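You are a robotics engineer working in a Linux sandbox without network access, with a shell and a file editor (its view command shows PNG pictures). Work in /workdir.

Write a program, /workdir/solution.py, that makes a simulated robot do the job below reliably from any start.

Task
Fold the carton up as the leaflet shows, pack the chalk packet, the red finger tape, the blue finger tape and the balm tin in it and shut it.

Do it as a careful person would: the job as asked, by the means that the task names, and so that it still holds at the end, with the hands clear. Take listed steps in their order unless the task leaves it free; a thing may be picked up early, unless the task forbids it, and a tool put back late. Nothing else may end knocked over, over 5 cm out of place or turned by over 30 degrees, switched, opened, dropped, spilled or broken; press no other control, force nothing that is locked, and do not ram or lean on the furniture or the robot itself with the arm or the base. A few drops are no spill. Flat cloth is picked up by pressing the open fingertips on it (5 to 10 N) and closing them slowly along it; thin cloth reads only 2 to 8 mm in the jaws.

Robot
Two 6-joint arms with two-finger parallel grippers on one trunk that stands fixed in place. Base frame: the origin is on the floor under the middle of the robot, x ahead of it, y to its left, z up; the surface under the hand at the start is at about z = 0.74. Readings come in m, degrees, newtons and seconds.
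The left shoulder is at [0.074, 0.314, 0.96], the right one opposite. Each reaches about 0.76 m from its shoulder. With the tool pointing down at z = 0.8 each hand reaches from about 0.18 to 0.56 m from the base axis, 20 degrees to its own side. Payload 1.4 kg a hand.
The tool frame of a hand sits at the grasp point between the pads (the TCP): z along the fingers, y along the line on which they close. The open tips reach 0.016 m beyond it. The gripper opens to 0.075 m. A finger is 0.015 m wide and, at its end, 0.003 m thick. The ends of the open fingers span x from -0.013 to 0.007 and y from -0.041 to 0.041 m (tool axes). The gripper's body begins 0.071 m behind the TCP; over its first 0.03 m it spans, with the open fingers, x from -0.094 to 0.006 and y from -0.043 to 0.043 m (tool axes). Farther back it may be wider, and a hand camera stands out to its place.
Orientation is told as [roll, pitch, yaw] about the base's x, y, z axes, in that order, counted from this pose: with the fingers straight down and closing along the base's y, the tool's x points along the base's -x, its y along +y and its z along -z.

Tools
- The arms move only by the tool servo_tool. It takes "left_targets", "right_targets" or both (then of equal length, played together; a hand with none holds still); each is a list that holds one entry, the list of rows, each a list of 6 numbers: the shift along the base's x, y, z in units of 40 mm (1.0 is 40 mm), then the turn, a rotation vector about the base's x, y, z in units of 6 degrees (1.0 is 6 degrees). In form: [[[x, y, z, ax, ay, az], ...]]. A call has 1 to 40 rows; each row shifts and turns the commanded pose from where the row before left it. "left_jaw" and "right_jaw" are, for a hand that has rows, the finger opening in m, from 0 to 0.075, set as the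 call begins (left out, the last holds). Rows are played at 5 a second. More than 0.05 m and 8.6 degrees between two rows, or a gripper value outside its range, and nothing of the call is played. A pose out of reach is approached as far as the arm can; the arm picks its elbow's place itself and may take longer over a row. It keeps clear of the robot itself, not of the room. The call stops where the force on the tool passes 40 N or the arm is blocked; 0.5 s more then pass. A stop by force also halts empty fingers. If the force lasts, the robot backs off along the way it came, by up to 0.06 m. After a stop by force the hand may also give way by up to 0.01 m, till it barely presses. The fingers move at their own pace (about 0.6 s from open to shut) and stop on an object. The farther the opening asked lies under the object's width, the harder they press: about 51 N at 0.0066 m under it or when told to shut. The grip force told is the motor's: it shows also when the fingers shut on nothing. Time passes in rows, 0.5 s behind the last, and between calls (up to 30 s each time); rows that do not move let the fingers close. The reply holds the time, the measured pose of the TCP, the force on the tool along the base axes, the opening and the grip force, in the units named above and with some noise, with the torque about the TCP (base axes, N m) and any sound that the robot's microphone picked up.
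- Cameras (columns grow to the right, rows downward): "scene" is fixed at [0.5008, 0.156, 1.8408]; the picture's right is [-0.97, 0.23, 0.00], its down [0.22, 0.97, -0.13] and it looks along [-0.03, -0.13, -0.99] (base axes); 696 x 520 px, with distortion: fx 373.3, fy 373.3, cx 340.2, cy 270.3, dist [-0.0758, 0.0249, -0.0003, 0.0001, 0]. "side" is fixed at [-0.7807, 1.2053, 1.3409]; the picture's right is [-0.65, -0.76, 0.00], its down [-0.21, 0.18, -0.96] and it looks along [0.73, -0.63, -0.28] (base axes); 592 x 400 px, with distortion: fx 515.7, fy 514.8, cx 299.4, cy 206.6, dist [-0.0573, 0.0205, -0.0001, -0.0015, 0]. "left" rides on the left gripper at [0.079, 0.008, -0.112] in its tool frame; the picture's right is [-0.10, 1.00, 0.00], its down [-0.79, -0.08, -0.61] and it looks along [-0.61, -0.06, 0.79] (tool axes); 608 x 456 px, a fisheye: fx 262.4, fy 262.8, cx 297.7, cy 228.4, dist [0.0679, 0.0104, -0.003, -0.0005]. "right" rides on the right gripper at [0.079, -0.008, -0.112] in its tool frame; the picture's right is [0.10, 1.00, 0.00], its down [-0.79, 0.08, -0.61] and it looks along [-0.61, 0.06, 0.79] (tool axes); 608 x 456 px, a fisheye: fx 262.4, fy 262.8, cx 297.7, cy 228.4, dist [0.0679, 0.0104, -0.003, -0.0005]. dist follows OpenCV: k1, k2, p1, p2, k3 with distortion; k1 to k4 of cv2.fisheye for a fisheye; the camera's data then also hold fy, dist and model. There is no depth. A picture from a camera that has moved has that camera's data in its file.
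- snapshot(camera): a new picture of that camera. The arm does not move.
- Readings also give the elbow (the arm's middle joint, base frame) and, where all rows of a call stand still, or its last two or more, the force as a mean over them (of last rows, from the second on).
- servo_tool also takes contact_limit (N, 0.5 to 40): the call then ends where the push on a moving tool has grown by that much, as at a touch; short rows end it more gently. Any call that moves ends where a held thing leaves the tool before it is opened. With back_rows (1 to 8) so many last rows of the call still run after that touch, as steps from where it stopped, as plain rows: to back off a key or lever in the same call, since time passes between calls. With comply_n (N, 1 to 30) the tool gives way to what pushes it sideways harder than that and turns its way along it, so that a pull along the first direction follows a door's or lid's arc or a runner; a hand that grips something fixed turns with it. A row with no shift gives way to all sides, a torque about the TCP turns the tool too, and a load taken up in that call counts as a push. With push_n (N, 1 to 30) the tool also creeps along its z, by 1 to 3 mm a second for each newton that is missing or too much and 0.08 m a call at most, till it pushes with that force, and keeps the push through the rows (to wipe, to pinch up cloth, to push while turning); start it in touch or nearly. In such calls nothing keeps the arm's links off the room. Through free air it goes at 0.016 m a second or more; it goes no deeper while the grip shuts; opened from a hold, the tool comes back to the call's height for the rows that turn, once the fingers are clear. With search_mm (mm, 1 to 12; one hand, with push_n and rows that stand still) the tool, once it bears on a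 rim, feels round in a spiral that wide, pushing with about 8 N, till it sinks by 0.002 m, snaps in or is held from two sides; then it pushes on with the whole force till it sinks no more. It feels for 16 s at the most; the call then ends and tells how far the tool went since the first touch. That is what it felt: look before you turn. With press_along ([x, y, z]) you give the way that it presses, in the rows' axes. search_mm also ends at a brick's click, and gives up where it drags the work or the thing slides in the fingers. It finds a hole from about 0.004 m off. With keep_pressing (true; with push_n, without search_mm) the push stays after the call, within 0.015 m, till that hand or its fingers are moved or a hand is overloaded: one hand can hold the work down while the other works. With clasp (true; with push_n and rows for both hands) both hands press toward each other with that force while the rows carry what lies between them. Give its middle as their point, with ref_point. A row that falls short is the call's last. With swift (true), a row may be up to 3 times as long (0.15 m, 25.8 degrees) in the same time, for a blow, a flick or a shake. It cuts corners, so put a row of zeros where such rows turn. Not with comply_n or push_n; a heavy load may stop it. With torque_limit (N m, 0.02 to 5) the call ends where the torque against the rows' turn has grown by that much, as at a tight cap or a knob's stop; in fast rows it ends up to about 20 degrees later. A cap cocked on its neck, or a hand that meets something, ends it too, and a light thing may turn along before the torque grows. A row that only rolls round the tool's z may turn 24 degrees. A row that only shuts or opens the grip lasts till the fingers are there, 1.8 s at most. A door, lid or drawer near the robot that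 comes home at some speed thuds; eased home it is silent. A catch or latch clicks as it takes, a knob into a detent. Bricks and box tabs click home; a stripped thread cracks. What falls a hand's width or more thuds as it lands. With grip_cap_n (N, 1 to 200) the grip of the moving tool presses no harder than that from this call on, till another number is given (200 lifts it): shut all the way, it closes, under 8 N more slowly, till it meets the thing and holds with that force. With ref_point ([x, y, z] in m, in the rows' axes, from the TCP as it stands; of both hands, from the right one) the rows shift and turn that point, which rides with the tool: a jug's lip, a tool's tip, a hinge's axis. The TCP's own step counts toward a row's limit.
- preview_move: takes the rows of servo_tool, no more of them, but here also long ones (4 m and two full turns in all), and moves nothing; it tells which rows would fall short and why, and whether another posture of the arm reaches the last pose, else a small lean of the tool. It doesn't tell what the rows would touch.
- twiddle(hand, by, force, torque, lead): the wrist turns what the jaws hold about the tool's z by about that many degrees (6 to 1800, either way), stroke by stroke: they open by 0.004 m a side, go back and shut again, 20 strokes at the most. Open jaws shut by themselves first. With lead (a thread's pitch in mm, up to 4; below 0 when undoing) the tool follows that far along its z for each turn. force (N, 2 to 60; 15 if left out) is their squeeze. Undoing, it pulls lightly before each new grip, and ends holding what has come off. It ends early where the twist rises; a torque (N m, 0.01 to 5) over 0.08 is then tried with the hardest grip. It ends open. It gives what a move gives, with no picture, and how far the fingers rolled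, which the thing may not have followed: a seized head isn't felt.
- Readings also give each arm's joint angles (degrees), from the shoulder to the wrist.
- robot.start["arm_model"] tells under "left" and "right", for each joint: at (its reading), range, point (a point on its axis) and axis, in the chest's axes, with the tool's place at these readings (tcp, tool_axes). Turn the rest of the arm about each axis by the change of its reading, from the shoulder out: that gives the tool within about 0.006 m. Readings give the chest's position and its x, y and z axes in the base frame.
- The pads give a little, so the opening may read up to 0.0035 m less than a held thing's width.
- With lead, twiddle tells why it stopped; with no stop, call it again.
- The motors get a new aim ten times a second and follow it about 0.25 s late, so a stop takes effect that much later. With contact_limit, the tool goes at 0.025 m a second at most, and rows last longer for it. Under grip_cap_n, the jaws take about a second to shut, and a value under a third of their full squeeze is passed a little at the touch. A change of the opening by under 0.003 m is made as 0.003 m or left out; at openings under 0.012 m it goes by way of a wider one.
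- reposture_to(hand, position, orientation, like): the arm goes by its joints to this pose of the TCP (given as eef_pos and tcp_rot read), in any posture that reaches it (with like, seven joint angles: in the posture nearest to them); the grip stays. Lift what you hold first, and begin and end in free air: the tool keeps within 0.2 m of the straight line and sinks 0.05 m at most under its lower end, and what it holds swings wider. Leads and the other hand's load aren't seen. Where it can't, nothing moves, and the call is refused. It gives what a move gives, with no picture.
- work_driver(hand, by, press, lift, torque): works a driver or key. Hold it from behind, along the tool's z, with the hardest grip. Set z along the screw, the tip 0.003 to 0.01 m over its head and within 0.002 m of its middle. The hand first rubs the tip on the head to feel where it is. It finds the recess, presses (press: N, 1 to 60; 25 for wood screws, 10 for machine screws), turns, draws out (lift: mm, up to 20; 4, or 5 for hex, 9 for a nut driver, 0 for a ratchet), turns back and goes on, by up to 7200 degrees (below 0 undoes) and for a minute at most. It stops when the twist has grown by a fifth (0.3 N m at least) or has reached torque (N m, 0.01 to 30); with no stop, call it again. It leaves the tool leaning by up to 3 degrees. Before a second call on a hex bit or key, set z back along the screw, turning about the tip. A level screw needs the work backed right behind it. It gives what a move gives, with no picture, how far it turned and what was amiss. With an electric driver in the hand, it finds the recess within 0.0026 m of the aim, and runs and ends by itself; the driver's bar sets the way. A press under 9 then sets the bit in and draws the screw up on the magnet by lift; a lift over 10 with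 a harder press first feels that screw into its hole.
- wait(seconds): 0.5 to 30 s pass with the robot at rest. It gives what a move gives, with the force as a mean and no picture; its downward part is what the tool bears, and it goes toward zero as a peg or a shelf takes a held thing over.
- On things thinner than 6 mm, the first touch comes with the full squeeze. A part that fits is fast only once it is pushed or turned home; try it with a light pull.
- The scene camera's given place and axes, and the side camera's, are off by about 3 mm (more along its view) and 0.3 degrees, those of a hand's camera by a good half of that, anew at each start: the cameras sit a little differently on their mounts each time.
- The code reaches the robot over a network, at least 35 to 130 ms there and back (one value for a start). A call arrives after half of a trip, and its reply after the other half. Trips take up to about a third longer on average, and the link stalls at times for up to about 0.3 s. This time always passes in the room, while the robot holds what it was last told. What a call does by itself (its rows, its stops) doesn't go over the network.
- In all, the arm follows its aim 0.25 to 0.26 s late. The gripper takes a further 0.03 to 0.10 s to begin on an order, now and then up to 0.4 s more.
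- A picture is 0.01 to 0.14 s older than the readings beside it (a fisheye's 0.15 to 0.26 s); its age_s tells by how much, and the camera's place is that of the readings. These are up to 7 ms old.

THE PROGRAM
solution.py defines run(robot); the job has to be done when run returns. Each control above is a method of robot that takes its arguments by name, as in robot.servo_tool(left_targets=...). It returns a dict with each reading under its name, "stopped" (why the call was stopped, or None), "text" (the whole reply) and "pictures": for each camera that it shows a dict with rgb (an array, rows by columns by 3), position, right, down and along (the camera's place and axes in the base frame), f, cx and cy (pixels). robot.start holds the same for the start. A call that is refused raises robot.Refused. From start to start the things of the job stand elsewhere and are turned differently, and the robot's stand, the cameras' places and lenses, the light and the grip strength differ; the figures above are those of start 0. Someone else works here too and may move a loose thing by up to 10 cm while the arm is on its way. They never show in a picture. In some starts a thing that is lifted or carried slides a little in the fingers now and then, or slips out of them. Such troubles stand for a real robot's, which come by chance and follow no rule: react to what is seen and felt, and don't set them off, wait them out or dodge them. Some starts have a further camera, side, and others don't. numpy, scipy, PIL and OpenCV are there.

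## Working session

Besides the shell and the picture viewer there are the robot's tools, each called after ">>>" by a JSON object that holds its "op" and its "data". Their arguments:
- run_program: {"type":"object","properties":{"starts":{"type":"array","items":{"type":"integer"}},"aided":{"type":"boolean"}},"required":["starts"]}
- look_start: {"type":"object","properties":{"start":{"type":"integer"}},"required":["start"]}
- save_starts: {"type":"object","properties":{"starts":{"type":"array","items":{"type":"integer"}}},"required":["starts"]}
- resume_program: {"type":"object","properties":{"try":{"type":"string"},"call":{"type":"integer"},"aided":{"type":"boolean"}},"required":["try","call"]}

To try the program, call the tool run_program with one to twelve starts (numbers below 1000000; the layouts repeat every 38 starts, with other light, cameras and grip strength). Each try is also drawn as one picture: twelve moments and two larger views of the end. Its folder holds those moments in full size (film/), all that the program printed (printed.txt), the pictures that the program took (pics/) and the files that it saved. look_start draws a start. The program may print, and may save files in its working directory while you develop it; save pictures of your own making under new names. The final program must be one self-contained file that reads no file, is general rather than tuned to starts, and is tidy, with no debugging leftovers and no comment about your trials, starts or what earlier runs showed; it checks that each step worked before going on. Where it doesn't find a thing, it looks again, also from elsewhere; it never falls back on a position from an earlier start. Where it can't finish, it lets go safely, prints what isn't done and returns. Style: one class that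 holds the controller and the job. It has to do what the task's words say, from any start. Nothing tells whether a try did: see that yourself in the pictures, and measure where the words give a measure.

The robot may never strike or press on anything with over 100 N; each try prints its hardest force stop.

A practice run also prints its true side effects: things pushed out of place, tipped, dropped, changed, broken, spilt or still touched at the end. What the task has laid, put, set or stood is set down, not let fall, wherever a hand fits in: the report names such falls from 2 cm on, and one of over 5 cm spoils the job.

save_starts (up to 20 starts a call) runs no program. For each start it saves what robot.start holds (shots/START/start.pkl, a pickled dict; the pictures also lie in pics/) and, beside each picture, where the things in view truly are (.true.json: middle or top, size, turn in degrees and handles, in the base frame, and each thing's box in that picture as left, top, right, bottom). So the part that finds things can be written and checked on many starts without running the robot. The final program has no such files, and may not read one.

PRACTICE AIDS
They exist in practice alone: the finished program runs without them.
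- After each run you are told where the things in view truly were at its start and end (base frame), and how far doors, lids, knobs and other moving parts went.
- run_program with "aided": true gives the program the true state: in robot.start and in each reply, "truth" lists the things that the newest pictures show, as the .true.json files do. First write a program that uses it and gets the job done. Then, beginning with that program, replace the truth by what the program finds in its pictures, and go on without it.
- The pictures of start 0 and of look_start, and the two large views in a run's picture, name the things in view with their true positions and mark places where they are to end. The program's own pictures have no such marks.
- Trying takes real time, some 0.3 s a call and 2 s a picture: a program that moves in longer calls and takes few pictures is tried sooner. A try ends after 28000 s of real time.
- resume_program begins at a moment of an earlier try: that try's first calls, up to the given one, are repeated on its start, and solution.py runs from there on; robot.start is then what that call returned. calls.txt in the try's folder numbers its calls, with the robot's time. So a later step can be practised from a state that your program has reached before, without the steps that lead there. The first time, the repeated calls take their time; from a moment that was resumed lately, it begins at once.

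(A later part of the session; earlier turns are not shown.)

>>> {"op": "run_program", "data": {"starts": [114,115,116,117,118,119,120,121,125,133,141,151]}}

```text
start 114: the program ran to its end; ended at 1625 s after 1497 calls; force stops 1, the hardest at 40 N; side effects: none; picture: runs/137_start114/film.png
truly, at the start (base frame, m): carton middle [0.447, 0.143, 0.741], turned -174.0 degrees; chalk packet middle [0.545, 0.516, 0.752], turned -51.0 degrees; carton inside top [0.447, 0.142, 0.743], turned -174.0 degrees; finger tape middle [0.627, 0.326, 0.75], turned 27.0 degrees; finger tape middle [0.407, -0.302, 0.75], turned -177.0 degrees; balm tin middle [0.553, -0.268, 0.75], turned -18.0 degrees; carton right lid wing middle [0.357, -0.077, 0.741], turned to 0.0 degrees (shut 90.0, open 0.0); carton right back ear middle [0.337, 0.026, 0.741], turned to 0.0 degrees (shut 90.0, open 0.0); carton lid middle [0.467, -0.063, 0.741], turned to 0.0 degrees (shut 90.0, open 0.0); carton lid flap middle [0.477, -0.159, 0.741], turned to 0.0 degrees (shut 90.0, open 0.0); carton back wall middle [0.458, 0.038, 0.741], turned to -0.0 degrees (shut 90.0, open 0.0); carton right side middle [0.327, 0.132, 0.741], turned to 0.0 degrees (shut 90.0, open 0.0); carton left lid wing middle [0.578, -0.055, 0.741], turned to 0.0 degrees (shut 90.0, open 0.0); carton right front ear middle [0.316, 0.239, 0.741], turned to -0.0 degrees (shut 90.0, open 0.0); carton left back ear middle [0.578, 0.05, 0.741], turned to 0.0 degrees (shut 90.0, open 0.0); carton inner wall middle [0.432, 0.304, 0.741], turned to 0.0 degrees (shut 90.0, open 0.0)
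truly, at the end (base frame, m): carton middle [0.412, 0.058, 0.741], turned 179.0 degrees; chalk packet middle [0.368, 0.032, 0.755], turned 0.0 degrees; carton inside top [0.412, 0.056, 0.743], turned 179.0 degrees; finger tape middle [0.454, 0.03, 0.753], turned -69.0 degrees; finger tape middle [0.372, 0.098, 0.753], turned -84.0 degrees; balm tin middle [0.453, 0.093, 0.753], turned 43.0 degrees; carton right front ear middle [0.346, 0.137, 0.766], turned to 89.6 degrees (shut 90.0, open 0.0); carton wall top middle [0.413, 0.136, 0.79], turned to 93.3 degrees (shut 90.0, open 0.0); carton front wall middle [0.413, 0.139, 0.766], turned to 89.4 degrees (shut 90.0, open 0.0); carton inner wall middle [0.413, 0.132, 0.766], turned to 85.9 degrees (shut 90.0, open 0.0); carton lid flap middle [0.413, 0.128, 0.767], turned to 85.8 degrees (shut 90.0, open 0.0); carton right side middle [0.316, 0.059, 0.766], turned to 90.1 degrees (shut 90.0, open 0.0); carton left front ear middle [0.48, 0.135, 0.766], turned to 89.6 degrees (shut 90.0, open 0.0); carton right lid wing middle [0.32, 0.054, 0.77], turned to 90.2 degrees (shut 90.0, open 0.0); carton lid middle [0.412, 0.05, 0.789], turned to 93.9 degrees (shut 90.0, open 0.0); carton right back ear middle [0.342, -0.02, 0.766], turned to 89.4 degrees (shut 90.0, open 0.0)
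truly, parts that move: carton right lid wing turns from 90 (shut) to 0 (open) degrees: 0 at the start, 0 to 172 on the way, 90.2 at the end; carton right back ear turns from 90 (shut) to 0 (open) degrees: 0 at the start, -70.6 to 163.3 on the way, 89.4 at the end; carton lid turns from 90 (shut) to 0 (open) degrees: 0 at the start, -3 to 94.9 on the way, 93.9 at the end; carton lid flap turns from 90 (shut) to 0 (open) degrees: 0 at the start, 0 to 111.3 on the way, 85.8 at the end; carton back wall turns from 90 (shut) to 0 (open) degrees: -0 at the start, -0.1 to 90.5 on the way, 87.5 at the end; carton right side turns from 90 (shut) to 0 (open) degrees: 0 at the start, 0 to 158.3 on the way, 90.1 at the end; carton left lid wing turns from 90 (shut) to 0 (open) degrees: 0 at the start, 0 to 172 on the way, 98 at the end; carton right front ear turns from 90 (shut) to 0 (open) degrees: -0 at the start, -70.6 to 166.4 on the way, 89.6 at the end
Trying again: stopped in row 14 (left hand): the force on the tool passed its limit at 40 N (the readings are from after the stop); the commanded pose is now the measured one

start 115: the program ran to its end; ended at 1577 s after 1483 calls; force stops 0; side effects: none; picture: runs/137_start115/film.png
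truly, at the start (base frame, m): carton middle [0.377, 0.118, 0.741], turned -174.0 degrees; chalk packet middle [0.356, 0.427, 0.752], turned 0.0 degrees; carton inside top [0.378, 0.116, 0.743], turned -174.0 degrees; finger tape middle [0.598, 0.365, 0.75], turned 120.0 degrees; finger tape middle [0.313, -0.38, 0.75], turned -115.0 degrees; balm tin middle [0.492, -0.286, 0.75], turned -161.0 degrees; carton lid flap middle [0.408, -0.185, 0.741], turned to 0.0 degrees (shut 90.0, open 0.0); carton inner wall middle [0.361, 0.278, 0.741], turned to -0.0 degrees (shut 90.0, open 0.0); carton wall top middle [0.364, 0.251, 0.741], turned to -0.0 degrees (shut 90.0, open 0.0); carton right lid wing middle [0.288, -0.103, 0.741], turned to 0.0 degrees (shut 90.0, open 0.0); carton front wall middle [0.367, 0.223, 0.741], turned to -0.0 degrees (shut 90.0, open 0.0); carton right front ear middle [0.246, 0.212, 0.741], turned to -0.0 degrees (shut 90.0, open 0.0); wrist wrap pack middle [0.67, 0.56, 0.79], turned -93.0 degrees; carton lid middle [0.398, -0.089, 0.741], turned to 0.0 degrees (shut 90.0, open 0.0); wrist wrap pack middle [0.67, 0.455, 0.79], turned -88.0 degrees; carton left front ear middle [0.487, 0.237, 0.741], turned to -0.0 degrees (shut 90.0, open 0.0)
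truly, at the end (base frame, m): carton middle [0.409, 0.068, 0.741], turned 180.0 degrees; chalk packet middle [0.369, 0.04, 0.755], turned 0.0 degrees; carton inside top [0.409, 0.066, 0.743], turned 180.0 degrees; finger tape middle [0.451, 0.042, 0.753], turned 22.0 degrees; finger tape middle [0.375, 0.108, 0.753], turned -15.0 degrees; balm tin middle [0.453, 0.101, 0.753], turned -79.0 degrees; carton right front ear middle [0.342, 0.146, 0.766], turned to 89.6 degrees (shut 90.0, open 0.0); carton wall top middle [0.41, 0.146, 0.791], turned to 89.5 degrees (shut 90.0, open 0.0); carton front wall middle [0.41, 0.149, 0.766], turned to 89.4 degrees (shut 90.0, open 0.0); carton inner wall middle [0.41, 0.142, 0.766], turned to 89.7 degrees (shut 90.0, open 0.0); carton lid flap middle [0.41, 0.138, 0.764], turned to 85.0 degrees (shut 90.0, open 0.0); carton left front ear middle [0.477, 0.146, 0.766], turned to 89.6 degrees (shut 90.0, open 0.0); carton right side middle [0.313, 0.068, 0.766], turned to 89.7 degrees (shut 90.0, open 0.0); carton right lid wing middle [0.317, 0.063, 0.768], turned to 89.8 degrees (shut 90.0, open 0.0); carton lid middle [0.409, 0.06, 0.787], turned to 94.7 degrees (shut 90.0, open 0.0); carton right back ear middle [0.34, -0.011, 0.766], turned to 89.4 degrees (shut 90.0, open 0.0)
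truly, parts that move: carton lid flap turns from 90 (shut) to 0 (open) degrees: 0 at the start, 0 to 117.9 on the way, 85 at the end; carton inner wall turns from 90 (shut) to 0 (open) degrees: -0 at the start, -0.1 to 110.1 on the way, 89.7 at the end; carton wall top turns from 90 (shut) to 0 (open) degrees: -0 at the start, -0 to 97.3 on the way, 89.5 at the end; carton right lid wing turns from 90 (shut) to 0 (open) degrees: 0 at the start, 0 to 172 on the way, 89.8 at the end; carton front wall turns from 90 (shut) to 0 (open) degrees: -0 at the start, -0.1 to 90.9 on the way, 89.4 at the end; carton right front ear turns from 90 (shut) to 0 (open) degrees: -0 at the start, -72.2 to 164.6 on the way, 89.6 at the end; carton lid turns from 90 (shut) to 0 (open) degrees: 0 at the start, -2.1 to 94.9 on the way, 94.7 at the end; carton left front ear turns from 90 (shut) to 0 (open) degrees: -0 at the start, -37.5 to 166.2 on the way, 89.6 at the end
Trying again: a finger has come down on the red finger tape
Trying again: a finger has come down on the red finger tape

start 116: the program ran to its end; ended at 1545 s after 1449 calls; force stops 0; side effects: none; picture: runs/137_start116/film.png
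truly, at the start (base frame, m): carton middle [0.508, 0.018, 0.741], turned -179.0 degrees; chalk packet middle [0.564, 0.353, 0.752], turned -125.0 degrees; carton inside top [0.508, 0.017, 0.743], turned -179.0 degrees; finger tape middle [0.425, 0.311, 0.75], turned 126.0 degrees; finger tape middle [0.577, -0.363, 0.75], turned -135.0 degrees; balm tin middle [0.399, -0.423, 0.75], turned 108.0 degrees; carton right back ear middle [0.389, -0.09, 0.741], turned to 0.0 degrees (shut 90.0, open 0.0); carton right lid wing middle [0.402, -0.195, 0.741], turned to 0.0 degrees (shut 90.0, open 0.0); carton right side middle [0.387, 0.016, 0.741], turned to 0.0 degrees (shut 90.0, open 0.0); carton right front ear middle [0.384, 0.123, 0.741], turned to -0.0 degrees (shut 90.0, open 0.0); carton back wall middle [0.51, -0.088, 0.741], turned to -0.0 degrees (shut 90.0, open 0.0); carton lid middle [0.513, -0.189, 0.741], turned to 0.0 degrees (shut 90.0, open 0.0); carton wall top middle [0.505, 0.152, 0.741], turned to -0.0 degrees (shut 90.0, open 0.0); carton front wall middle [0.506, 0.125, 0.741], turned to -0.0 degrees (shut 90.0, open 0.0); carton inner wall middle [0.504, 0.18, 0.741], turned to -0.0 degrees (shut 90.0, open 0.0); carton lid flap middle [0.515, -0.285, 0.741], turned to 0.0 degrees (shut 90.0, open 0.0)
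truly, at the end (base frame, m): carton middle [0.412, 0.069, 0.741], turned 178.0 degrees; chalk packet middle [0.368, 0.043, 0.755], turned 178.0 degrees; carton inside top [0.412, 0.068, 0.743], turned 178.0 degrees; finger tape middle [0.452, 0.037, 0.753], turned 34.0 degrees; finger tape middle [0.374, 0.108, 0.753], turned -39.0 degrees; balm tin middle [0.454, 0.102, 0.753], turned -144.0 degrees; carton right front ear middle [0.348, 0.15, 0.766], turned to 89.6 degrees (shut 90.0, open 0.0); carton wall top middle [0.415, 0.148, 0.791], turned to 89.0 degrees (shut 90.0, open 0.0); carton front wall middle [0.415, 0.151, 0.766], turned to 89.4 degrees (shut 90.0, open 0.0); carton inner wall middle [0.415, 0.144, 0.767], turned to 90.2 degrees (shut 90.0, open 0.0); carton lid flap middle [0.415, 0.139, 0.764], turned to 84.8 degrees (shut 90.0, open 0.0); carton right side middle [0.315, 0.073, 0.766], turned to 89.7 degrees (shut 90.0, open 0.0); carton left front ear middle [0.482, 0.145, 0.766], turned to 89.6 degrees (shut 90.0, open 0.0); carton right lid wing middle [0.32, 0.068, 0.768], turned to 90.4 degrees (shut 90.0, open 0.0); carton lid middle [0.412, 0.062, 0.787], turned to 94.8 degrees (shut 90.0, open 0.0); carton right back ear middle [0.34, -0.006, 0.766], turned to 89.4 degrees (shut 90.0, open 0.0)
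truly, parts that move: carton right back ear turns from 90 (shut) to 0 (open) degrees: 0 at the start, -69.2 to 162.6 on the way, 89.4 at the end; carton right lid wing turns from 90 (shut) to 0 (open) degrees: 0 at the start, 0 to 172 on the way, 90.4 at the end; carton right side turns from 90 (shut) to 0 (open) degrees: 0 at the start, 0 to 157.9 on the way, 89.7 at the end; carton right front ear turns from 90 (shut) to 0 (open) degrees: -0 at the start, -69.2 to 165 on the way, 89.6 at the end; carton back wall turns from 90 (shut) to 0 (open) degrees: -0 at the start, -0.1 to 90.5 on the way, 87.6 at the end; carton lid turns from 90 (shut) to 0 (open) degrees: 0 at the start, -2 to 94.9 on the way, 94.8 at the end; carton wall top turns from 90 (shut) to 0 (open) degrees: -0 at the start, -0 to 97.7 on the way, 89 at the end; carton front wall turns from 90 (shut) to 0 (open) degrees: -0 at the start, -0.1 to 90.8 on the way, 89.4 at the end

start 117: the program ran to its end; ended at 1566 s after 1526 calls; force stops 0; side effects: none; picture: runs/137_start117/film.png
truly, at the start (base frame, m): carton middle [0.509, 0.025, 0.741], turned -169.0 degrees; chalk packet middle [0.579, 0.352, 0.752], turned 166.0 degrees; carton inside top [0.509, 0.024, 0.743], turned -169.0 degrees; finger tape middle [0.4, 0.263, 0.75], turned 5.0 degrees; finger tape middle [0.611, -0.366, 0.75], turned 78.0 degrees; balm tin middle [0.42, -0.334, 0.75], turned 133.0 degrees; carton right back ear middle [0.41, -0.101, 0.741], turned to 0.0 degrees (shut 90.0, open 0.0); carton right lid wing middle [0.439, -0.202, 0.741], turned to 0.0 degrees (shut 90.0, open 0.0); carton right side middle [0.39, 0.003, 0.741], turned to 0.0 degrees (shut 90.0, open 0.0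); carton right front ear middle [0.37, 0.109, 0.741], turned to -0.0 degrees (shut 90.0, open 0.0); carton back wall middle [0.529, -0.079, 0.741], turned to -0.0 degrees (shut 90.0, open 0.0); carton lid middle [0.547, -0.178, 0.741], turned to 0.0 degrees (shut 90.0, open 0.0); carton front wall middle [0.489, 0.13, 0.741], turned to -0.0 degrees (shut 90.0, open 0.0); carton wall top middle [0.484, 0.157, 0.741], turned to -0.0 degrees (shut 90.0, open 0.0); carton inner wall middle [0.479, 0.184, 0.741], turned to 0.0 degrees (shut 90.0, open 0.0); carton lid flap middle [0.565, -0.273, 0.741], turned to 0.0 degrees (shut 90.0, open 0.0)
truly, at the end (base frame, m): carton middle [0.408, 0.068, 0.741], turned -178.0 degrees; chalk packet middle [0.364, 0.038, 0.755], turned -178.0 degrees; carton inside top [0.408, 0.066, 0.743], turned -178.0 degrees; finger tape middle [0.452, 0.042, 0.753], turned -81.0 degrees; finger tape middle [0.369, 0.11, 0.753], turned 176.0 degrees; balm tin middle [0.447, 0.107, 0.753], turned -130.0 degrees; carton right front ear middle [0.339, 0.144, 0.766], turned to 89.6 degrees (shut 90.0, open 0.0); carton wall top middle [0.406, 0.146, 0.79], turned to 92.3 degrees (shut 90.0, open 0.0); carton front wall middle [0.406, 0.15, 0.766], turned to 89.4 degrees (shut 90.0, open 0.0); carton inner wall middle [0.406, 0.143, 0.766], turned to 86.9 degrees (shut 90.0, open 0.0); carton lid flap middle [0.406, 0.138, 0.767], turned to 86.1 degrees (shut 90.0, open 0.0); carton left front ear middle [0.473, 0.148, 0.766], turned to 89.6 degrees (shut 90.0, open 0.0); carton right side middle [0.312, 0.065, 0.766], turned to 90.2 degrees (shut 90.0, open 0.0); carton right lid wing middle [0.317, 0.061, 0.77], turned to 90.5 degrees (shut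 90.0, open 0.0); carton lid middle [0.408, 0.061, 0.789], turned to 93.6 degrees (shut 90.0, open 0.0); carton right back ear middle [0.342, -0.012, 0.766], turned to 89.7 degrees (shut 90.0, open 0.0)
truly, parts that move: carton right back ear turns from 90 (shut) to 0 (open) degrees: 0 at the start, -70.5 to 170.1 on the way, 89.7 at the end; carton right lid wing turns from 90 (shut) to 0 (open) degrees: 0 at the start, 0 to 172 on the way, 90.5 at the end; carton right side turns from 90 (shut) to 0 (open) degrees: 0 at the start, 0 to 158.3 on the way, 90.2 at the end; carton right front ear turns from 90 (shut) to 0 (open) degrees: -0 at the start, -70.5 to 166.7 on the way, 89.6 at the end; carton back wall turns from 90 (shut) to 0 (open) degrees: -0 at the start, -0.1 to 90.5 on the way, 87.5 at the end; carton lid turns from 90 (shut) to 0 (open) degrees: 0 at the start, -2 to 94.9 on the way, 93.6 at the end; carton front wall turns from 90 (shut) to 0 (open) degrees: -0 at the start, -0.1 to 91 on the way, 89.4 at the end; carton wall top turns from 90 (shut) to 0 (open) degrees: -0 at the start, -0 to 97.8 on the way, 92.3 at the end

start 118: the program ran to its end; ended at 1554 s after 1503 calls; force stops 0; side effects: none; picture: runs/137_start118/film.png
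truly, at the start (base frame, m): carton middle [0.32, 0.057, 0.741], turned -21.0 degrees; chalk packet middle [0.251, 0.404, 0.752], turned 102.0 degrees; carton inside top [0.321, 0.059, 0.743], turned -21.0 degrees; finger tape middle [0.37, 0.428, 0.75], turned -145.0 degrees; finger tape middle [0.35, -0.219, 0.75], turned 111.0 degrees; balm tin middle [0.452, -0.323, 0.75], turned 29.0 degrees; carton lid middle [0.396, 0.25, 0.741], turned to 0.0 degrees (shut 90.0, open 0.0); carton left lid wing middle [0.294, 0.294, 0.741], turned to 0.0 degrees (shut 90.0, open 0.0); carton back wall middle [0.359, 0.156, 0.741], turned to -0.0 degrees (shut 90.0, open 0.0); carton left back ear middle [0.246, 0.2, 0.741], turned to 0.0 degrees (shut 90.0, open 0.0); carton lid flap middle [0.431, 0.34, 0.741], turned to 0.0 degrees (shut 90.0, open 0.0); carton wall top middle [0.271, -0.067, 0.741], turned to -0.0 degrees (shut 90.0, open 0.0); carton front wall middle [0.281, -0.041, 0.741], turned to -0.0 degrees (shut 90.0, open 0.0); carton inner wall middle [0.261, -0.093, 0.741], turned to 0.0 degrees (shut 90.0, open 0.0); carton right lid wing middle [0.5, 0.213, 0.741], turned to 0.0 degrees (shut 90.0, open 0.0); carton left front ear middle [0.168, 0.002, 0.741], turned to -0.0 degrees (shut 90.0, open 0.0)
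truly, at the end (base frame, m): carton middle [0.382, -0.054, 0.741], turned -2.0 degrees; chalk packet middle [0.338, -0.087, 0.755], turned 178.0 degrees; carton inside top [0.383, -0.052, 0.743], turned -2.0 degrees; finger tape middle [0.428, -0.094, 0.753], turned 104.0 degrees; finger tape middle [0.341, -0.013, 0.753], turned -172.0 degrees; balm tin middle [0.421, -0.024, 0.753], turned 121.0 degrees; carton left front ear middle [0.312, -0.13, 0.766], turned to 89.6 degrees (shut 90.0, open 0.0); carton wall top middle [0.379, -0.132, 0.791], turned to 90.1 degrees (shut 90.0, open 0.0); carton front wall middle [0.379, -0.136, 0.766], turned to 89.4 degrees (shut 90.0, open 0.0); carton inner wall middle [0.38, -0.128, 0.766], turned to 89.1 degrees (shut 90.0, open 0.0); carton lid flap middle [0.38, -0.124, 0.764], turned to 84.9 degrees (shut 90.0, open 0.0); carton right front ear middle [0.447, -0.135, 0.766], turned to 89.6 degrees (shut 90.0, open 0.0); carton left side middle [0.286, -0.05, 0.766], turned to 90.3 degrees (shut 90.0, open 0.0); carton left lid wing middle [0.291, -0.046, 0.768], turned to 90.1 degrees (shut 90.0, open 0.0); carton lid middle [0.383, -0.047, 0.787], turned to 94.8 degrees (shut 90.0, open 0.0); wrist wrap pack middle [0.62, 0.35, 0.79], turned -90.0 degrees
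truly, parts that move: carton lid turns from 90 (shut) to 0 (open) degrees: 0 at the start, -3.9 to 94.9 on the way, 94.8 at the end; carton left lid wing turns from 90 (shut) to 0 (open) degrees: 0 at the start, 0 to 172 on the way, 90.1 at the end; carton back wall turns from 90 (shut) to 0 (open) degrees: -0 at the start, -0.1 to 90.5 on the way, 87.6 at the end; carton left back ear turns from 90 (shut) to 0 (open) degrees: 0 at the start, -70.1 to 164.3 on the way, 89.5 at the end; carton lid flap turns from 90 (shut) to 0 (open) degrees: 0 at the start, 0 to 110.9 on the way, 84.9 at the end; carton wall top turns from 90 (shut) to 0 (open) degrees: -0 at the start, -0 to 97.7 on the way, 90.1 at the end; carton front wall turns from 90 (shut) to 0 (open) degrees: -0 at the start, -0.5 to 91 on the way, 89.4 at the end; carton inner wall turns from 90 (shut) to 0 (open) degrees: 0 at the start, -0.1 to 110.7 on the way, 89.1 at the end

start 119: the program ran to its end; ended at 1864 s after 1629 calls; force stops 0; side effects: none; picture: runs/137_start119/film.png
truly, at the start (base frame, m): carton middle [0.452, 0.094, 0.741], turned 153.0 degrees; chalk packet middle [0.544, 0.345, 0.752], turned 175.0 degrees; carton inside top [0.451, 0.093, 0.743], turned 153.0 degrees; finger tape middle [0.403, 0.393, 0.75], turned 125.0 degrees; finger tape middle [0.755, -0.293, 0.75], turned -107.0 degrees; balm tin middle [0.596, -0.27, 0.75], turned 83.0 degrees; carton lid flap middle [0.316, -0.177, 0.741], turned to 0.0 degrees (shut 90.0, open 0.0); carton right front ear middle [0.391, 0.244, 0.741], turned to -0.0 degrees (shut 90.0, open 0.0); carton left lid wing middle [0.457, -0.144, 0.741], turned to 0.0 degrees (shut 90.0, open 0.0);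 carton lid middle [0.359, -0.091, 0.741], turned to -0.0 degrees (shut 90.0, open 0.0); carton inner wall middle [0.524, 0.239, 0.741], turned to -0.0 degrees (shut 90.0, open 0.0); carton wall top middle [0.512, 0.214, 0.741], turned to -0.0 degrees (shut 90.0, open 0.0); carton right lid wing middle [0.258, -0.044, 0.741], turned to 0.0 degrees (shut 90.0, open 0.0); carton right side middle [0.343, 0.148, 0.741], turned to 0.0 degrees (shut 90.0, open 0.0)
truly, at the end (base frame, m): carton middle [0.41, 0.06, 0.741], turned -180.0 degrees; chalk packet middle [0.372, 0.031, 0.755], turned -179.0 degrees; carton inside top [0.41, 0.058, 0.743], turned -180.0 degrees; finger tape middle [0.457, 0.033, 0.753], turned 19.0 degrees; finger tape middle [0.372, 0.095, 0.753], turned -15.0 degrees; balm tin middle [0.451, 0.099, 0.753], turned 164.0 degrees; carton right front ear middle [0.342, 0.138, 0.766], turned to 89.6 degrees (shut 90.0, open 0.0); carton wall top middle [0.41, 0.138, 0.791], turned to 88.5 degrees (shut 90.0, open 0.0); carton front wall middle [0.41, 0.141, 0.766], turned to 89.4 degrees (shut 90.0, open 0.0); carton inner wall middle [0.41, 0.134, 0.767], turned to 90.6 degrees (shut 90.0, open 0.0); carton lid flap middle [0.41, 0.13, 0.764], turned to 84.9 degrees (shut 90.0, open 0.0); carton left front ear middle [0.477, 0.138, 0.766], turned to 89.6 degrees (shut 90.0, open 0.0); carton right side middle [0.314, 0.059, 0.766], turned to 90.1 degrees (shut 90.0, open 0.0); carton right lid wing middle [0.318, 0.054, 0.768], turned to 90.8 degrees (shut 90.0, open 0.0); carton lid middle [0.41, 0.052, 0.787], turned to 94.8 degrees (shut 90.0, open 0.0); carton back wall middle [0.411, -0.023, 0.766], turned to 87.6 degrees (shut 90.0, open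 0.0)
truly, parts that move: carton lid flap turns from 90 (shut) to 0 (open) degrees: 0 at the start, 0 to 113.9 on the way, 84.9 at the end; carton right front ear turns from 90 (shut) to 0 (open) degrees: -0 at the start, -70.4 to 166.3 on the way, 89.6 at the end; carton left lid wing turns from 90 (shut) to 0 (open) degrees: 0 at the start, 0 to 172 on the way, 94.6 at the end; carton lid turns from 90 (shut) to 0 (open) degrees: -0 at the start, -2.9 to 94.9 on the way, 94.8 at the end; carton inner wall turns from 90 (shut) to 0 (open) degrees: -0 at the start, -0.1 to 109.4 on the way, 90.6 at the end; carton wall top turns from 90 (shut) to 0 (open) degrees: -0 at the start, -0 to 97.7 on the way, 88.5 at the end; carton right lid wing turns from 90 (shut) to 0 (open) degrees: 0 at the start, 0 to 172 on the way, 90.8 at the end; carton right side turns from 90 (shut) to 0 (open) degrees: 0 at the start, 0 to 158.3 on the way, 90.1 at the end

start 120: the program ran to its end; ended at 1528 s after 1513 calls; force stops 0; side effects: none; picture: runs/137_start120/film.png
truly, at the start (base frame, m): carton middle [0.353, 0.107, 0.741], turned 165.0 degrees; chalk packet middle [0.458, 0.36, 0.752], turned -96.0 degrees; carton inside top [0.352, 0.105, 0.743], turned 165.0 degrees; finger tape middle [0.467, 0.484, 0.75], turned 27.0 degrees; finger tape middle [0.651, -0.213, 0.75], turned 111.0 degrees; balm tin middle [0.461, -0.358, 0.75], turned 93.0 degrees; carton right side middle [0.236, 0.139, 0.741], turned to 0.0 degrees (shut 90.0, open 0.0); carton right front ear middle [0.264, 0.242, 0.741], turned to -0.0 degrees (shut 90.0, open 0.0); carton front wall middle [0.381, 0.21, 0.741], turned to -0.0 degrees (shut 90.0, open 0.0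); carton wall top middle [0.388, 0.236, 0.741], turned to -0.0 degrees (shut 90.0, open 0.0); carton right back ear middle [0.208, 0.037, 0.741], turned to 0.0 degrees (shut 90.0, open 0.0); carton inner wall middle [0.395, 0.263, 0.741], turned to -0.0 degrees (shut 90.0, open 0.0); carton back wall middle [0.325, 0.004, 0.741], turned to -0.0 degrees (shut 90.0, open 0.0); carton lid flap middle [0.273, -0.186, 0.741], turned to 0.0 degrees (shut 90.0, open 0.0); carton left side middle [0.47, 0.075, 0.741], turned to 0.0 degrees (shut 90.0, open 0.0); carton left front ear middle [0.498, 0.179, 0.741], turned to -0.0 degrees (shut 90.0, open 0.0)
truly, at the end (base frame, m): carton middle [0.404, 0.058, 0.741], turned 179.0 degrees; chalk packet middle [0.363, 0.025, 0.755], turned 179.0 degrees; carton inside top [0.404, 0.056, 0.743], turned 179.0 degrees; finger tape middle [0.445, 0.023, 0.753], turned -89.0 degrees; finger tape middle [0.362, 0.098, 0.753], turned -167.0 degrees; balm tin middle [0.438, 0.086, 0.753], turned -171.0 degrees; carton right front ear middle [0.338, 0.137, 0.766], turned to 89.6 degrees (shut 90.0, open 0.0); carton wall top middle [0.405, 0.136, 0.79], turned to 93.6 degrees (shut 90.0, open 0.0); carton front wall middle [0.405, 0.14, 0.766], turned to 89.4 degrees (shut 90.0, open 0.0); carton inner wall middle [0.405, 0.132, 0.766], turned to 85.5 degrees (shut 90.0, open 0.0); carton lid flap middle [0.405, 0.128, 0.766], turned to 85.6 degrees (shut 90.0, open 0.0); carton left front ear middle [0.472, 0.135, 0.766], turned to 89.6 degrees (shut 90.0, open 0.0); carton right side middle [0.307, 0.059, 0.766], turned to 90.4 degrees (shut 90.0, open 0.0); carton right lid wing middle [0.312, 0.055, 0.769], turned to 90.3 degrees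 (shut 90.0, open 0.0); carton lid middle [0.404, 0.051, 0.788], turned to 94.1 degrees (shut 90.0, open 0.0); carton right back ear middle [0.334, -0.02, 0.766], turned to 89.5 degrees (shut 90.0, open 0.0)
truly, parts that move: carton right side turns from 90 (shut) to 0 (open) degrees: 0 at the start, 0 to 159.2 on the way, 90.4 at the end; carton right front ear turns from 90 (shut) to 0 (open) degrees: -0 at the start, -73.4 to 165.6 on the way, 89.6 at the end; carton front wall turns from 90 (shut) to 0 (open) degrees: -0 at the start, -0.1 to 90.8 on the way, 89.4 at the end; carton wall top turns from 90 (shut) to 0 (open) degrees: -0 at the start, -0 to 98.4 on the way, 93.6 at the end; carton right back ear turns from 90 (shut) to 0 (open) degrees: 0 at the start, -73.3 to 164.7 on the way, 89.5 at the end; carton inner wall turns from 90 (shut) to 0 (open) degrees: -0 at the start, -0.3 to 109.5 on the way, 85.5 at the end; carton back wall turns from 90 (shut) to 0 (open) degrees: -0 at the start, -0.1 to 90.5 on the way, 88 at the end; carton lid flap turns from 90 (shut) to 0 (open) degrees: 0 at the start, 0 to 110.9 on the way, 85.6 at the end
Trying again: stopped in row 28 (left hand): the arm was blocked (hand on something outside); the commanded pose is now the measured one
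Trying again: stopped in row 1 (left hand): the arm was blocked (hand on something outside); the commanded pose is now the measured one

start 121: the program ran to its end; ended at 1687 s after 1477 calls; force stops 0; side effects: none; picture: runs/137_start121/film.png
truly, at the start (base frame, m): carton middle [0.445, 0.082, 0.741], turned 163.0 degrees; chalk packet middle [0.344, 0.415, 0.752], turned 106.0 degrees; carton inside top [0.445, 0.081, 0.743], turned 163.0 degrees; finger tape middle [0.575, 0.419, 0.75], turned 36.0 degrees; finger tape middle [0.518, -0.375, 0.75], turned -54.0 degrees; balm tin middle [0.405, -0.331, 0.75], turned 78.0 degrees; carton right front ear middle [0.36, 0.22, 0.741], turned to -0.0 degrees (shut 90.0, open 0.0); carton right lid wing middle [0.279, -0.088, 0.741], turned to 0.0 degrees (shut 90.0, open 0.0); carton lid middle [0.386, -0.116, 0.741], turned to 0.0 degrees (shut 90.0, open 0.0); carton right side middle [0.329, 0.117, 0.741], turned to 0.0 degrees (shut 90.0, open 0.0); carton right back ear middle [0.299, 0.016, 0.741], turned to 0.0 degrees (shut 90.0, open 0.0); carton front wall middle [0.476, 0.184, 0.741], turned to -0.0 degrees (shut 90.0, open 0.0); carton back wall middle [0.415, -0.019, 0.741], turned to -0.0 degrees (shut 90.0, open 0.0); carton wall top middle [0.484, 0.211, 0.741], turned to -0.0 degrees (shut 90.0, open 0.0); carton inner wall middle [0.492, 0.237, 0.741], turned to -0.0 degrees (shut 90.0, open 0.0); carton lid flap middle [0.359, -0.209, 0.741], turned to 0.0 degrees (shut 90.0, open 0.0)
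truly, at the end (base frame, m): carton middle [0.416, 0.068, 0.741], turned 180.0 degrees; chalk packet middle [0.377, 0.045, 0.755], turned 179.0 degrees; carton inside top [0.416, 0.067, 0.743], turned 180.0 degrees; finger tape middle [0.458, 0.048, 0.753], turned -67.0 degrees; finger tape middle [0.377, 0.111, 0.753], turned 46.0 degrees; balm tin middle [0.457, 0.107, 0.753], turned 171.0 degrees; carton right front ear middle [0.349, 0.147, 0.766], turned to 89.6 degrees (shut 90.0, open 0.0); carton wall top middle [0.417, 0.147, 0.791], turned to 88.9 degrees (shut 90.0, open 0.0); carton front wall middle [0.417, 0.15, 0.766], turned to 89.4 degrees (shut 90.0, open 0.0); carton inner wall middle [0.416, 0.143, 0.767], turned to 90.3 degrees (shut 90.0, open 0.0); carton lid flap middle [0.416, 0.138, 0.764], turned to 85.0 degrees (shut 90.0, open 0.0); carton left front ear middle [0.484, 0.146, 0.766], turned to 89.6 degrees (shut 90.0, open 0.0); carton right side middle [0.319, 0.069, 0.766], turned to 90.2 degrees (shut 90.0, open 0.0); carton right lid wing middle [0.324, 0.064, 0.768], turned to 90.7 degrees (shut 90.0, open 0.0); carton lid middle [0.416, 0.061, 0.787], turned to 94.7 degrees (shut 90.0, open 0.0); carton right back ear middle [0.346, -0.01, 0.766], turned to 89.4 degrees (shut 90.0, open 0.0)
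truly, parts that move: carton right front ear turns from 90 (shut) to 0 (open) degrees: -0 at the start, -70.6 to 165.3 on the way, 89.6 at the end; carton right lid wing turns from 90 (shut) to 0 (open) degrees: 0 at the start, 0 to 172 on the way, 90.7 at the end; carton lid turns from 90 (shut) to 0 (open) degrees: 0 at the start, -3.7 to 94.9 on the way, 94.7 at the end; carton right side turns from 90 (shut) to 0 (open) degrees: 0 at the start, 0 to 158.4 on the way, 90.2 at the end; carton right back ear turns from 90 (shut) to 0 (open) degrees: 0 at the start, -70.6 to 164.5 on the way, 89.4 at the end; carton front wall turns from 90 (shut) to 0 (open) degrees: -0 at the start, -0.1 to 90.8 on the way, 89.4 at the end; carton back wall turns from 90 (shut) to 0 (open) degrees: -0 at the start, -0.1 to 90.5 on the way, 87.6 at the end; carton wall top turns from 90 (shut) to 0 (open) degrees: -0 at the start, -0 to 97.7 on the way, 88.9 at the end

start 125: the program ran to its end; ended at 1882 s after 1721 calls; force stops 0; side effects: none; picture: runs/137_start125/film.png
truly, at the start (base frame, m): carton middle [0.5, -0.014, 0.741], turned 149.0 degrees; chalk packet middle [0.646, 0.348, 0.752], turned -145.0 degrees; carton inside top [0.499, -0.016, 0.743], turned 149.0 degrees; finger tape middle [0.487, 0.309, 0.75], turned 170.0 degrees; finger tape middle [0.694, -0.409, 0.75], turned -179.0 degrees; balm tin middle [0.639, -0.333, 0.75], turned 137.0 degrees; carton right side middle [0.396, 0.048, 0.741], turned to 0.0 degrees (shut 90.0, open 0.0); carton right back ear middle [0.342, -0.043, 0.741], turned to 0.0 degrees (shut 90.0, open 0.0); carton right front ear middle [0.451, 0.14, 0.741], turned to -0.0 degrees (shut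 90.0, open 0.0); carton lid flap middle [0.345, -0.276, 0.741], turned to 0.0 degrees (shut 90.0, open 0.0); carton right lid wing middle [0.298, -0.139, 0.741], turned to 0.0 degrees (shut 90.0, open 0.0); carton back wall middle [0.446, -0.106, 0.741], turned to -0.0 degrees (shut 90.0, open 0.0); carton front wall middle [0.555, 0.077, 0.741], turned to -0.0 degrees (shut 90.0, open 0.0); carton wall top middle [0.569, 0.101, 0.741], turned to -0.0 degrees (shut 90.0, open 0.0); carton inner wall middle [0.583, 0.125, 0.741], turned to -0.0 degrees (shut 90.0, open 0.0); carton lid middle [0.395, -0.193, 0.741], turned to 0.0 degrees (shut 90.0, open 0.0)
truly, at the end (base frame, m): carton middle [0.42, 0.075, 0.741], turned 180.0 degrees; chalk packet middle [0.379, 0.047, 0.755], turned 180.0 degrees; carton inside top [0.42, 0.074, 0.743], turned 180.0 degrees; finger tape middle [0.465, 0.048, 0.753], turned 79.0 degrees; finger tape middle [0.383, 0.114, 0.753], turned -78.0 degrees; balm tin middle [0.464, 0.108, 0.753], turned -130.0 degrees; carton right front ear middle [0.353, 0.154, 0.766], turned to 89.6 degrees (shut 90.0, open 0.0); carton wall top middle [0.42, 0.154, 0.791], turned to 90.0 degrees (shut 90.0, open 0.0); carton front wall middle [0.42, 0.157, 0.766], turned to 89.4 degrees (shut 90.0, open 0.0); carton inner wall middle [0.42, 0.15, 0.766], turned to 89.1 degrees (shut 90.0, open 0.0); carton lid flap middle [0.42, 0.146, 0.764], turned to 84.9 degrees (shut 90.0, open 0.0); carton right side middle [0.324, 0.076, 0.766], turned to 90.4 degrees (shut 90.0, open 0.0); carton left front ear middle [0.488, 0.154, 0.766], turned to 89.6 degrees (shut 90.0, open 0.0); carton right lid wing middle [0.328, 0.071, 0.768], turned to 90.2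 degrees (shut 90.0, open 0.0); carton lid middle [0.42, 0.068, 0.787], turned to 94.7 degrees (shut 90.0, open 0.0); carton right back ear middle [0.351, -0.003, 0.766], turned to 89.5 degrees (shut 90.0, open 0.0)
truly, parts that move: carton right side turns from 90 (shut) to 0 (open) degrees: 0 at the start, 0 to 159.3 on the way, 90.4 at the end; carton right back ear turns from 90 (shut) to 0 (open) degrees: 0 at the start, -73.6 to 163.5 on the way, 89.5 at the end; carton right front ear turns from 90 (shut) to 0 (open) degrees: -0 at the start, -73.6 to 166.7 on the way, 89.6 at the end; carton lid flap turns from 90 (shut) to 0 (open) degrees: 0 at the start, 0 to 111.1 on the way, 84.9 at the end; carton right lid wing turns from 90 (shut) to 0 (open) degrees: 0 at the start, 0 to 172 on the way, 90.2 at the end; carton back wall turns from 90 (shut) to 0 (open) degrees: -0 at the start, -0.1 to 90.5 on the way, 87.6 at the end; carton front wall turns from 90 (shut) to 0 (open) degrees: -0 at the start, -0.1 to 90.7 on the way, 89.4 at the end; carton wall top turns from 90 (shut) to 0 (open) degrees: -0 at the start, -0 to 97.9 on the way, 90 at the end
Trying again: the carton does not look as expected
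Trying again: stopped in row 28 (left hand): the arm was blocked (hand on something outside); the commanded pose is now the measured one
Trying again: stopped in row 28 (left hand): the arm was blocked (hand on something outside); the commanded pose is now the measured one

start 133: the program ran to its end; ended at 1818 s after 1762 calls; force stops 0; side effects: none; picture: runs/137_start133/film.png
truly, at the start (base frame, m): carton middle [0.522, 0.134, 0.741], turned 148.0 degrees; chalk packet middle [0.736, 0.405, 0.752], turned -78.0 degrees; carton inside top [0.521, 0.133, 0.743], turned 148.0 degrees; finger tape middle [0.445, 0.372, 0.75], turned -85.0 degrees; finger tape middle [0.502, -0.229, 0.75], turned -83.0 degrees; balm tin middle [0.742, -0.264, 0.75], turned 109.0 degrees; carton right front ear middle [0.477, 0.29, 0.741], turned to -0.0 degrees (shut 90.0, open 0.0); carton lid flap middle [0.36, -0.123, 0.741], turned to 0.0 degrees (shut 90.0, open 0.0); carton right side middle [0.42, 0.199, 0.741], turned to 0.0 degrees (shut 90.0, open 0.0)
truly, at the end (base frame, m): carton middle [0.419, 0.068, 0.741], turned 180.0 degrees; chalk packet middle [0.377, 0.036, 0.755], turned 1.0 degrees; carton inside top [0.419, 0.066, 0.743], turned 180.0 degrees; finger tape middle [0.464, 0.039, 0.753], turned -178.0 degrees; finger tape middle [0.377, 0.105, 0.753], turned -5.0 degrees; balm tin middle [0.456, 0.103, 0.753], turned -163.0 degrees; carton right front ear middle [0.352, 0.146, 0.766], turned to 89.6 degrees (shut 90.0, open 0.0); carton wall top middle [0.419, 0.146, 0.791], turned to 90.0 degrees (shut 90.0, open 0.0); carton front wall middle [0.419, 0.149, 0.766], turned to 89.4 degrees (shut 90.0, open 0.0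); carton inner wall middle [0.419, 0.142, 0.766], turned to 89.2 degrees (shut 90.0, open 0.0); carton lid flap middle [0.419, 0.138, 0.766], turned to 85.7 degrees (shut 90.0, open 0.0); carton right side middle [0.322, 0.068, 0.766], turned to 89.7 degrees (shut 90.0, open 0.0); carton right lid wing middle [0.327, 0.064, 0.769], turned to 89.7 degrees (shut 90.0, open 0.0); carton left front ear middle [0.486, 0.146, 0.766], turned to 89.6 degrees (shut 90.0, open 0.0); carton lid middle [0.419, 0.06, 0.788], turned to 94.0 degrees (shut 90.0, open 0.0); carton right back ear middle [0.349, -0.011, 0.766], turned to 89.4 degrees (shut 90.0, open 0.0)
truly, parts that move: carton right front ear turns from 90 (shut) to 0 (open) degrees: -0 at the start, -71.8 to 167 on the way, 89.6 at the end; carton lid flap turns from 90 (shut) to 0 (open) degrees: 0 at the start, 0 to 111.7 on the way, 85.7 at the end; carton right side turns from 90 (shut) to 0 (open) degrees: 0 at the start, 0 to 158.7 on the way, 89.7 at the end; carton right back ear turns from 90 (shut) to 0 (open) degrees: 0 at the start, -71.7 to 162.2 on the way, 89.4 at the end; carton right lid wing turns from 90 (shut) to 0 (open) degrees: 0 at the start, 0 to 172 on the way, 89.7 at the end; carton lid turns from 90 (shut) to 0 (open) degrees: -0 at the start, -3.1 to 94.9 on the way, 94 at the end; carton back wall turns from 90 (shut) to 0 (open) degrees: -0 at the start, -0.1 to 90.5 on the way, 87.5 at the end; carton left lid wing turns from 90 (shut) to 0 (open) degrees: 0 at the start, 0 to 172 on the way, 93.6 at the end
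Trying again: stopped in row 28 (left hand): the arm was blocked (hand on something outside); the commanded pose is now the measured one

start 141: the program ran to its end; ended at 1454 s after 1289 calls; force stops 1, the hardest at 40 N; side effects: none; picture: runs/137_start141/film.png
truly, at the start (base frame, m): carton middle [0.346, 0.053, 0.741], turned 156.0 degrees; chalk packet middle [0.518, 0.311, 0.752], turned 40.0 degrees; carton inside top [0.345, 0.052, 0.743], turned 156.0 degrees; finger tape middle [0.381, 0.372, 0.75], turned 81.0 degrees; finger tape middle [0.633, -0.27, 0.75], turned -166.0 degrees; balm tin middle [0.413, -0.428, 0.75], turned 42.0 degrees; carton right side middle [0.235, 0.102, 0.741], turned to 0.0 degrees (shut 90.0, open 0.0); carton front wall middle [0.389, 0.151, 0.741], turned to -0.0 degrees (shut 90.0, open 0.0); carton right front ear middle [0.278, 0.2, 0.741], turned to -0.0 degrees (shut 90.0, open 0.0); carton wall top middle [0.4, 0.176, 0.741], turned to -0.0 degrees (shut 90.0, open 0.0); carton inner wall middle [0.411, 0.201, 0.741], turned to -0.0 degrees (shut 90.0, open 0.0); carton back wall middle [0.303, -0.044, 0.741], turned to -0.0 degrees (shut 90.0, open 0.0); carton right back ear middle [0.192, 0.005, 0.741], turned to 0.0 degrees (shut 90.0, open 0.0); carton left side middle [0.456, 0.004, 0.741], turned to 0.0 degrees (shut 90.0, open 0.0); carton left front ear middle [0.5, 0.103, 0.741], turned to -0.0 degrees (shut 90.0, open 0.0); carton left back ear middle [0.414, -0.092, 0.741], turned to 0.0 degrees (shut 90.0, open 0.0)
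truly, at the end (base frame, m): carton middle [0.387, 0.019, 0.742], turned 179.0 degrees; chalk packet middle [0.518, 0.311, 0.752], turned 40.0 degrees; carton inside top [0.387, 0.017, 0.743], turned 179.0 degrees; finger tape middle [0.381, 0.372, 0.75], turned 81.0 degrees; finger tape middle [0.633, -0.27, 0.75], turned -166.0 degrees; balm tin middle [0.413, -0.428, 0.75], turned 42.0 degrees; carton lid flap middle [0.38, -0.285, 0.742], turned to 0.0 degrees (shut 90.0, open 0.0); carton right lid wing middle [0.272, -0.189, 0.742], turned to 0.1 degrees (shut 90.0, open 0.0); carton lid middle [0.382, -0.188, 0.741], turned to -0.0 degrees (shut 90.0, open 0.0); carton wall top middle [0.389, 0.147, 0.764], turned to 53.0 degrees (shut 90.0, open 0.0); carton inner wall middle [0.389, 0.129, 0.783], turned to 62.1 degrees (shut 90.0, open 0.0); carton right front ear middle [0.315, 0.1, 0.772], turned to 87.6 degrees (shut 90.0, open 0.0); carton front wall middle [0.389, 0.123, 0.751], turned to 22.8 degrees (shut 90.0, open 0.0); carton left lid wing middle [0.493, -0.194, 0.742], turned to 0.1 degrees (shut 90.0, open 0.0); carton right back ear middle [0.31, -0.06, 0.771], turned to 84.8 degrees (shut 90.0, open 0.0); carton back wall middle [0.384, -0.087, 0.741], turned to -0.0 degrees (shut 90.0, open 0.0)
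truly, parts that move: carton right side turns from 90 (shut) to 0 (open) degrees: 0 at the start, 0 to 158.6 on the way, 77.8 at the end; carton front wall turns from 90 (shut) to 0 (open) degrees: -0 at the start, -0.1 to 91.2 on the way, 22.8 at the end; carton right front ear turns from 90 (shut) to 0 (open) degrees: -0 at the start, -71.5 to 160.8 on the way, 87.6 at the end; carton wall top turns from 90 (shut) to 0 (open) degrees: -0 at the start, -0 to 97.7 on the way, 53 at the end; carton inner wall turns from 90 (shut) to 0 (open) degrees: -0 at the start, -0.2 to 120.6 on the way, 62.1 at the end; carton back wall turns from 90 (shut) to 0 (open) degrees: -0 at the start, -0 to 3.1 on the way, -0 at the end; carton right back ear turns from 90 (shut) to 0 (open) degrees: 0 at the start, -71.4 to 163.3 on the way, 84.8 at the end; carton left side turns from 90 (shut) to 0 (open) degrees: 0 at the start, 0 to 147.5 on the way, 73.8 at the end
Trying again: stopped in row 28 (left hand): the arm was blocked (hand on something outside); the commanded pose is now the measured one
Trying again: stopped in row 27 (left hand): the force on the tool passed its limit at 40 N (the readings are from after the stop); the commanded pose is now the measured one
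Trying again: the inner wall does not go over the ears
Gave up: the inner wall's tabs do not click in. Not done: folding the front wall up and rolling it in; creasing the lid's wings and flap; folding the back wall up; packing; shutting the lid

start 151: the program ran to its end; ended at 1423 s after 1332 calls; force stops 0; side effects: none; picture: runs/137_start151/film.png
truly, at the start (base frame, m): carton middle [0.514, 0.051, 0.741], turned 148.0 degrees; chalk packet middle [0.718, 0.278, 0.752], turned -12.0 degrees; carton inside top [0.513, 0.05, 0.743], turned 148.0 degrees; finger tape middle [0.608, 0.305, 0.75], turned 66.0 degrees; finger tape middle [0.657, -0.414, 0.75], turned 23.0 degrees; balm tin middle [0.423, -0.341, 0.75], turned 50.0 degrees; carton lid flap middle [0.355, -0.207, 0.741], turned to 0.0 degrees (shut 90.0, open 0.0); carton lid middle [0.405, -0.125, 0.741], turned to -0.0 degrees (shut 90.0, open 0.0); carton left lid wing middle [0.498, -0.186, 0.741], turned to 0.0 degrees (shut 90.0, open 0.0); carton right lid wing middle [0.309, -0.07, 0.741], turned to 0.0 degrees (shut 90.0, open 0.0); carton back wall middle [0.458, -0.039, 0.741], turned to -0.0 degrees (shut 90.0, open 0.0); carton left back ear middle [0.561, -0.102, 0.741], turned to 0.0 degrees (shut 90.0, open 0.0); carton right back ear middle [0.356, 0.025, 0.741], turned to 0.0 degrees (shut 90.0, open 0.0); carton left side middle [0.617, -0.013, 0.741], turned to 0.0 degrees (shut 90.0, open 0.0); carton right side middle [0.411, 0.115, 0.741], turned to 0.0 degrees (shut 90.0, open 0.0); carton right front ear middle [0.468, 0.206, 0.741], turned to -0.0 degrees (shut 90.0, open 0.0)
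truly, at the end (base frame, m): carton middle [0.459, 0.06, 0.742], turned 179.0 degrees; chalk packet middle [0.718, 0.278, 0.752], turned -12.0 degrees; carton inside top [0.459, 0.059, 0.743], turned 179.0 degrees; finger tape middle [0.58, 0.362, 0.75], turned 73.0 degrees; finger tape middle [0.657, -0.414, 0.75], turned 23.0 degrees; balm tin middle [0.423, -0.341, 0.75], turned 50.0 degrees; carton lid flap middle [0.454, -0.243, 0.742], turned to 0.1 degrees (shut 90.0, open 0.0); carton right lid wing middle [0.345, -0.148, 0.742], turned to 0.2 degrees (shut 90.0, open 0.0); carton right front ear middle [0.393, 0.14, 0.766], turned to 89.6 degrees (shut 90.0, open 0.0); carton wall top middle [0.46, 0.139, 0.791], turned to 89.6 degrees (shut 90.0, open 0.0); carton front wall middle [0.46, 0.142, 0.766], turned to 89.4 degrees (shut 90.0, open 0.0); carton inner wall middle [0.46, 0.135, 0.766], turned to 89.5 degrees (shut 90.0, open 0.0); carton lid middle [0.456, -0.147, 0.741], turned to 0.0 degrees (shut 90.0, open 0.0); carton right side middle [0.363, 0.062, 0.766], turned to 90.6 degrees (shut 90.0, open 0.0); carton left front ear middle [0.527, 0.138, 0.766], turned to 89.6 degrees (shut 90.0, open 0.0); carton left lid wing middle [0.546, -0.151, 0.76], turned to 95.8 degrees (shut 90.0, open 0.0)
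truly, parts that move: carton lid flap turns from 90 (shut) to 0 (open) degrees: 0 at the start, 0 to 0.1 on the way, 0.1 at the end; carton lid turns from 90 (shut) to 0 (open) degrees: -0 at the start, -0 to 0.1 on the way, 0 at the end; carton left lid wing turns from 90 (shut) to 0 (open) degrees: 0 at the start, 0 to 172 on the way, 95.8 at the end; carton right lid wing turns from 90 (shut) to 0 (open) degrees: 0 at the start, 0 to 0.2 on the way, 0.2 at the end; carton back wall turns from 90 (shut) to 0 (open) degrees: -0 at the start, -0.1 to 2.3 on the way, -0 at the end; carton left back ear turns from 90 (shut) to 0 (open) degrees: 0 at the start, -39.4 to 165 on the way, 88 at the end; carton right back ear turns from 90 (shut) to 0 (open) degrees: 0 at the start, -72 to 164.2 on the way, 85.3 at the end; carton left side turns from 90 (shut) to 0 (open) degrees: 0 at the start, 0 to 149.7 on the way, 90.3 at the end
Trying again: the carton does not look as expected
Trying again: stopped in row 27 (left hand): the arm was blocked (hand on something outside); the commanded pose is now the measured one
Trying again: stopped in row 12 (right hand): the arm was blocked (hand on something outside); the commanded pose is now the measured one
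Trying again: stopped in row 12 (right hand): the arm was blocked (hand on something outside); the commanded pose is now the measured one
Trying again: stopped in row 12 (right hand): the arm was blocked (hand on something outside); the commanded pose is now the measured one
Trying again: stopped in row 12 (right hand): the arm was blocked (hand on something outside); the commanded pose is now the measured one
Trying again: stopped in row 12 (right hand): the arm was blocked (hand on something outside); the commanded pose is now the measured one
Trying again: stopped in row 12 (right hand): the arm was blocked (hand on something outside); the commanded pose is now the measured one
Trying again: stopped in row 12 (right hand): the arm was blocked (hand on something outside); the commanded pose is now the measured one
Trying again: stopped in row 12 (right hand): the arm was blocked (hand on something outside); the commanded pose is now the measured one
Trying again: stopped in row 12 (right hand): the arm was blocked (hand on something outside); the commanded pose is now the measured one
Gave up: the lid's right wing does not stay up. Not done: creasing the lid's wings and flap; folding the back wall up; packing; shutting the lid
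```

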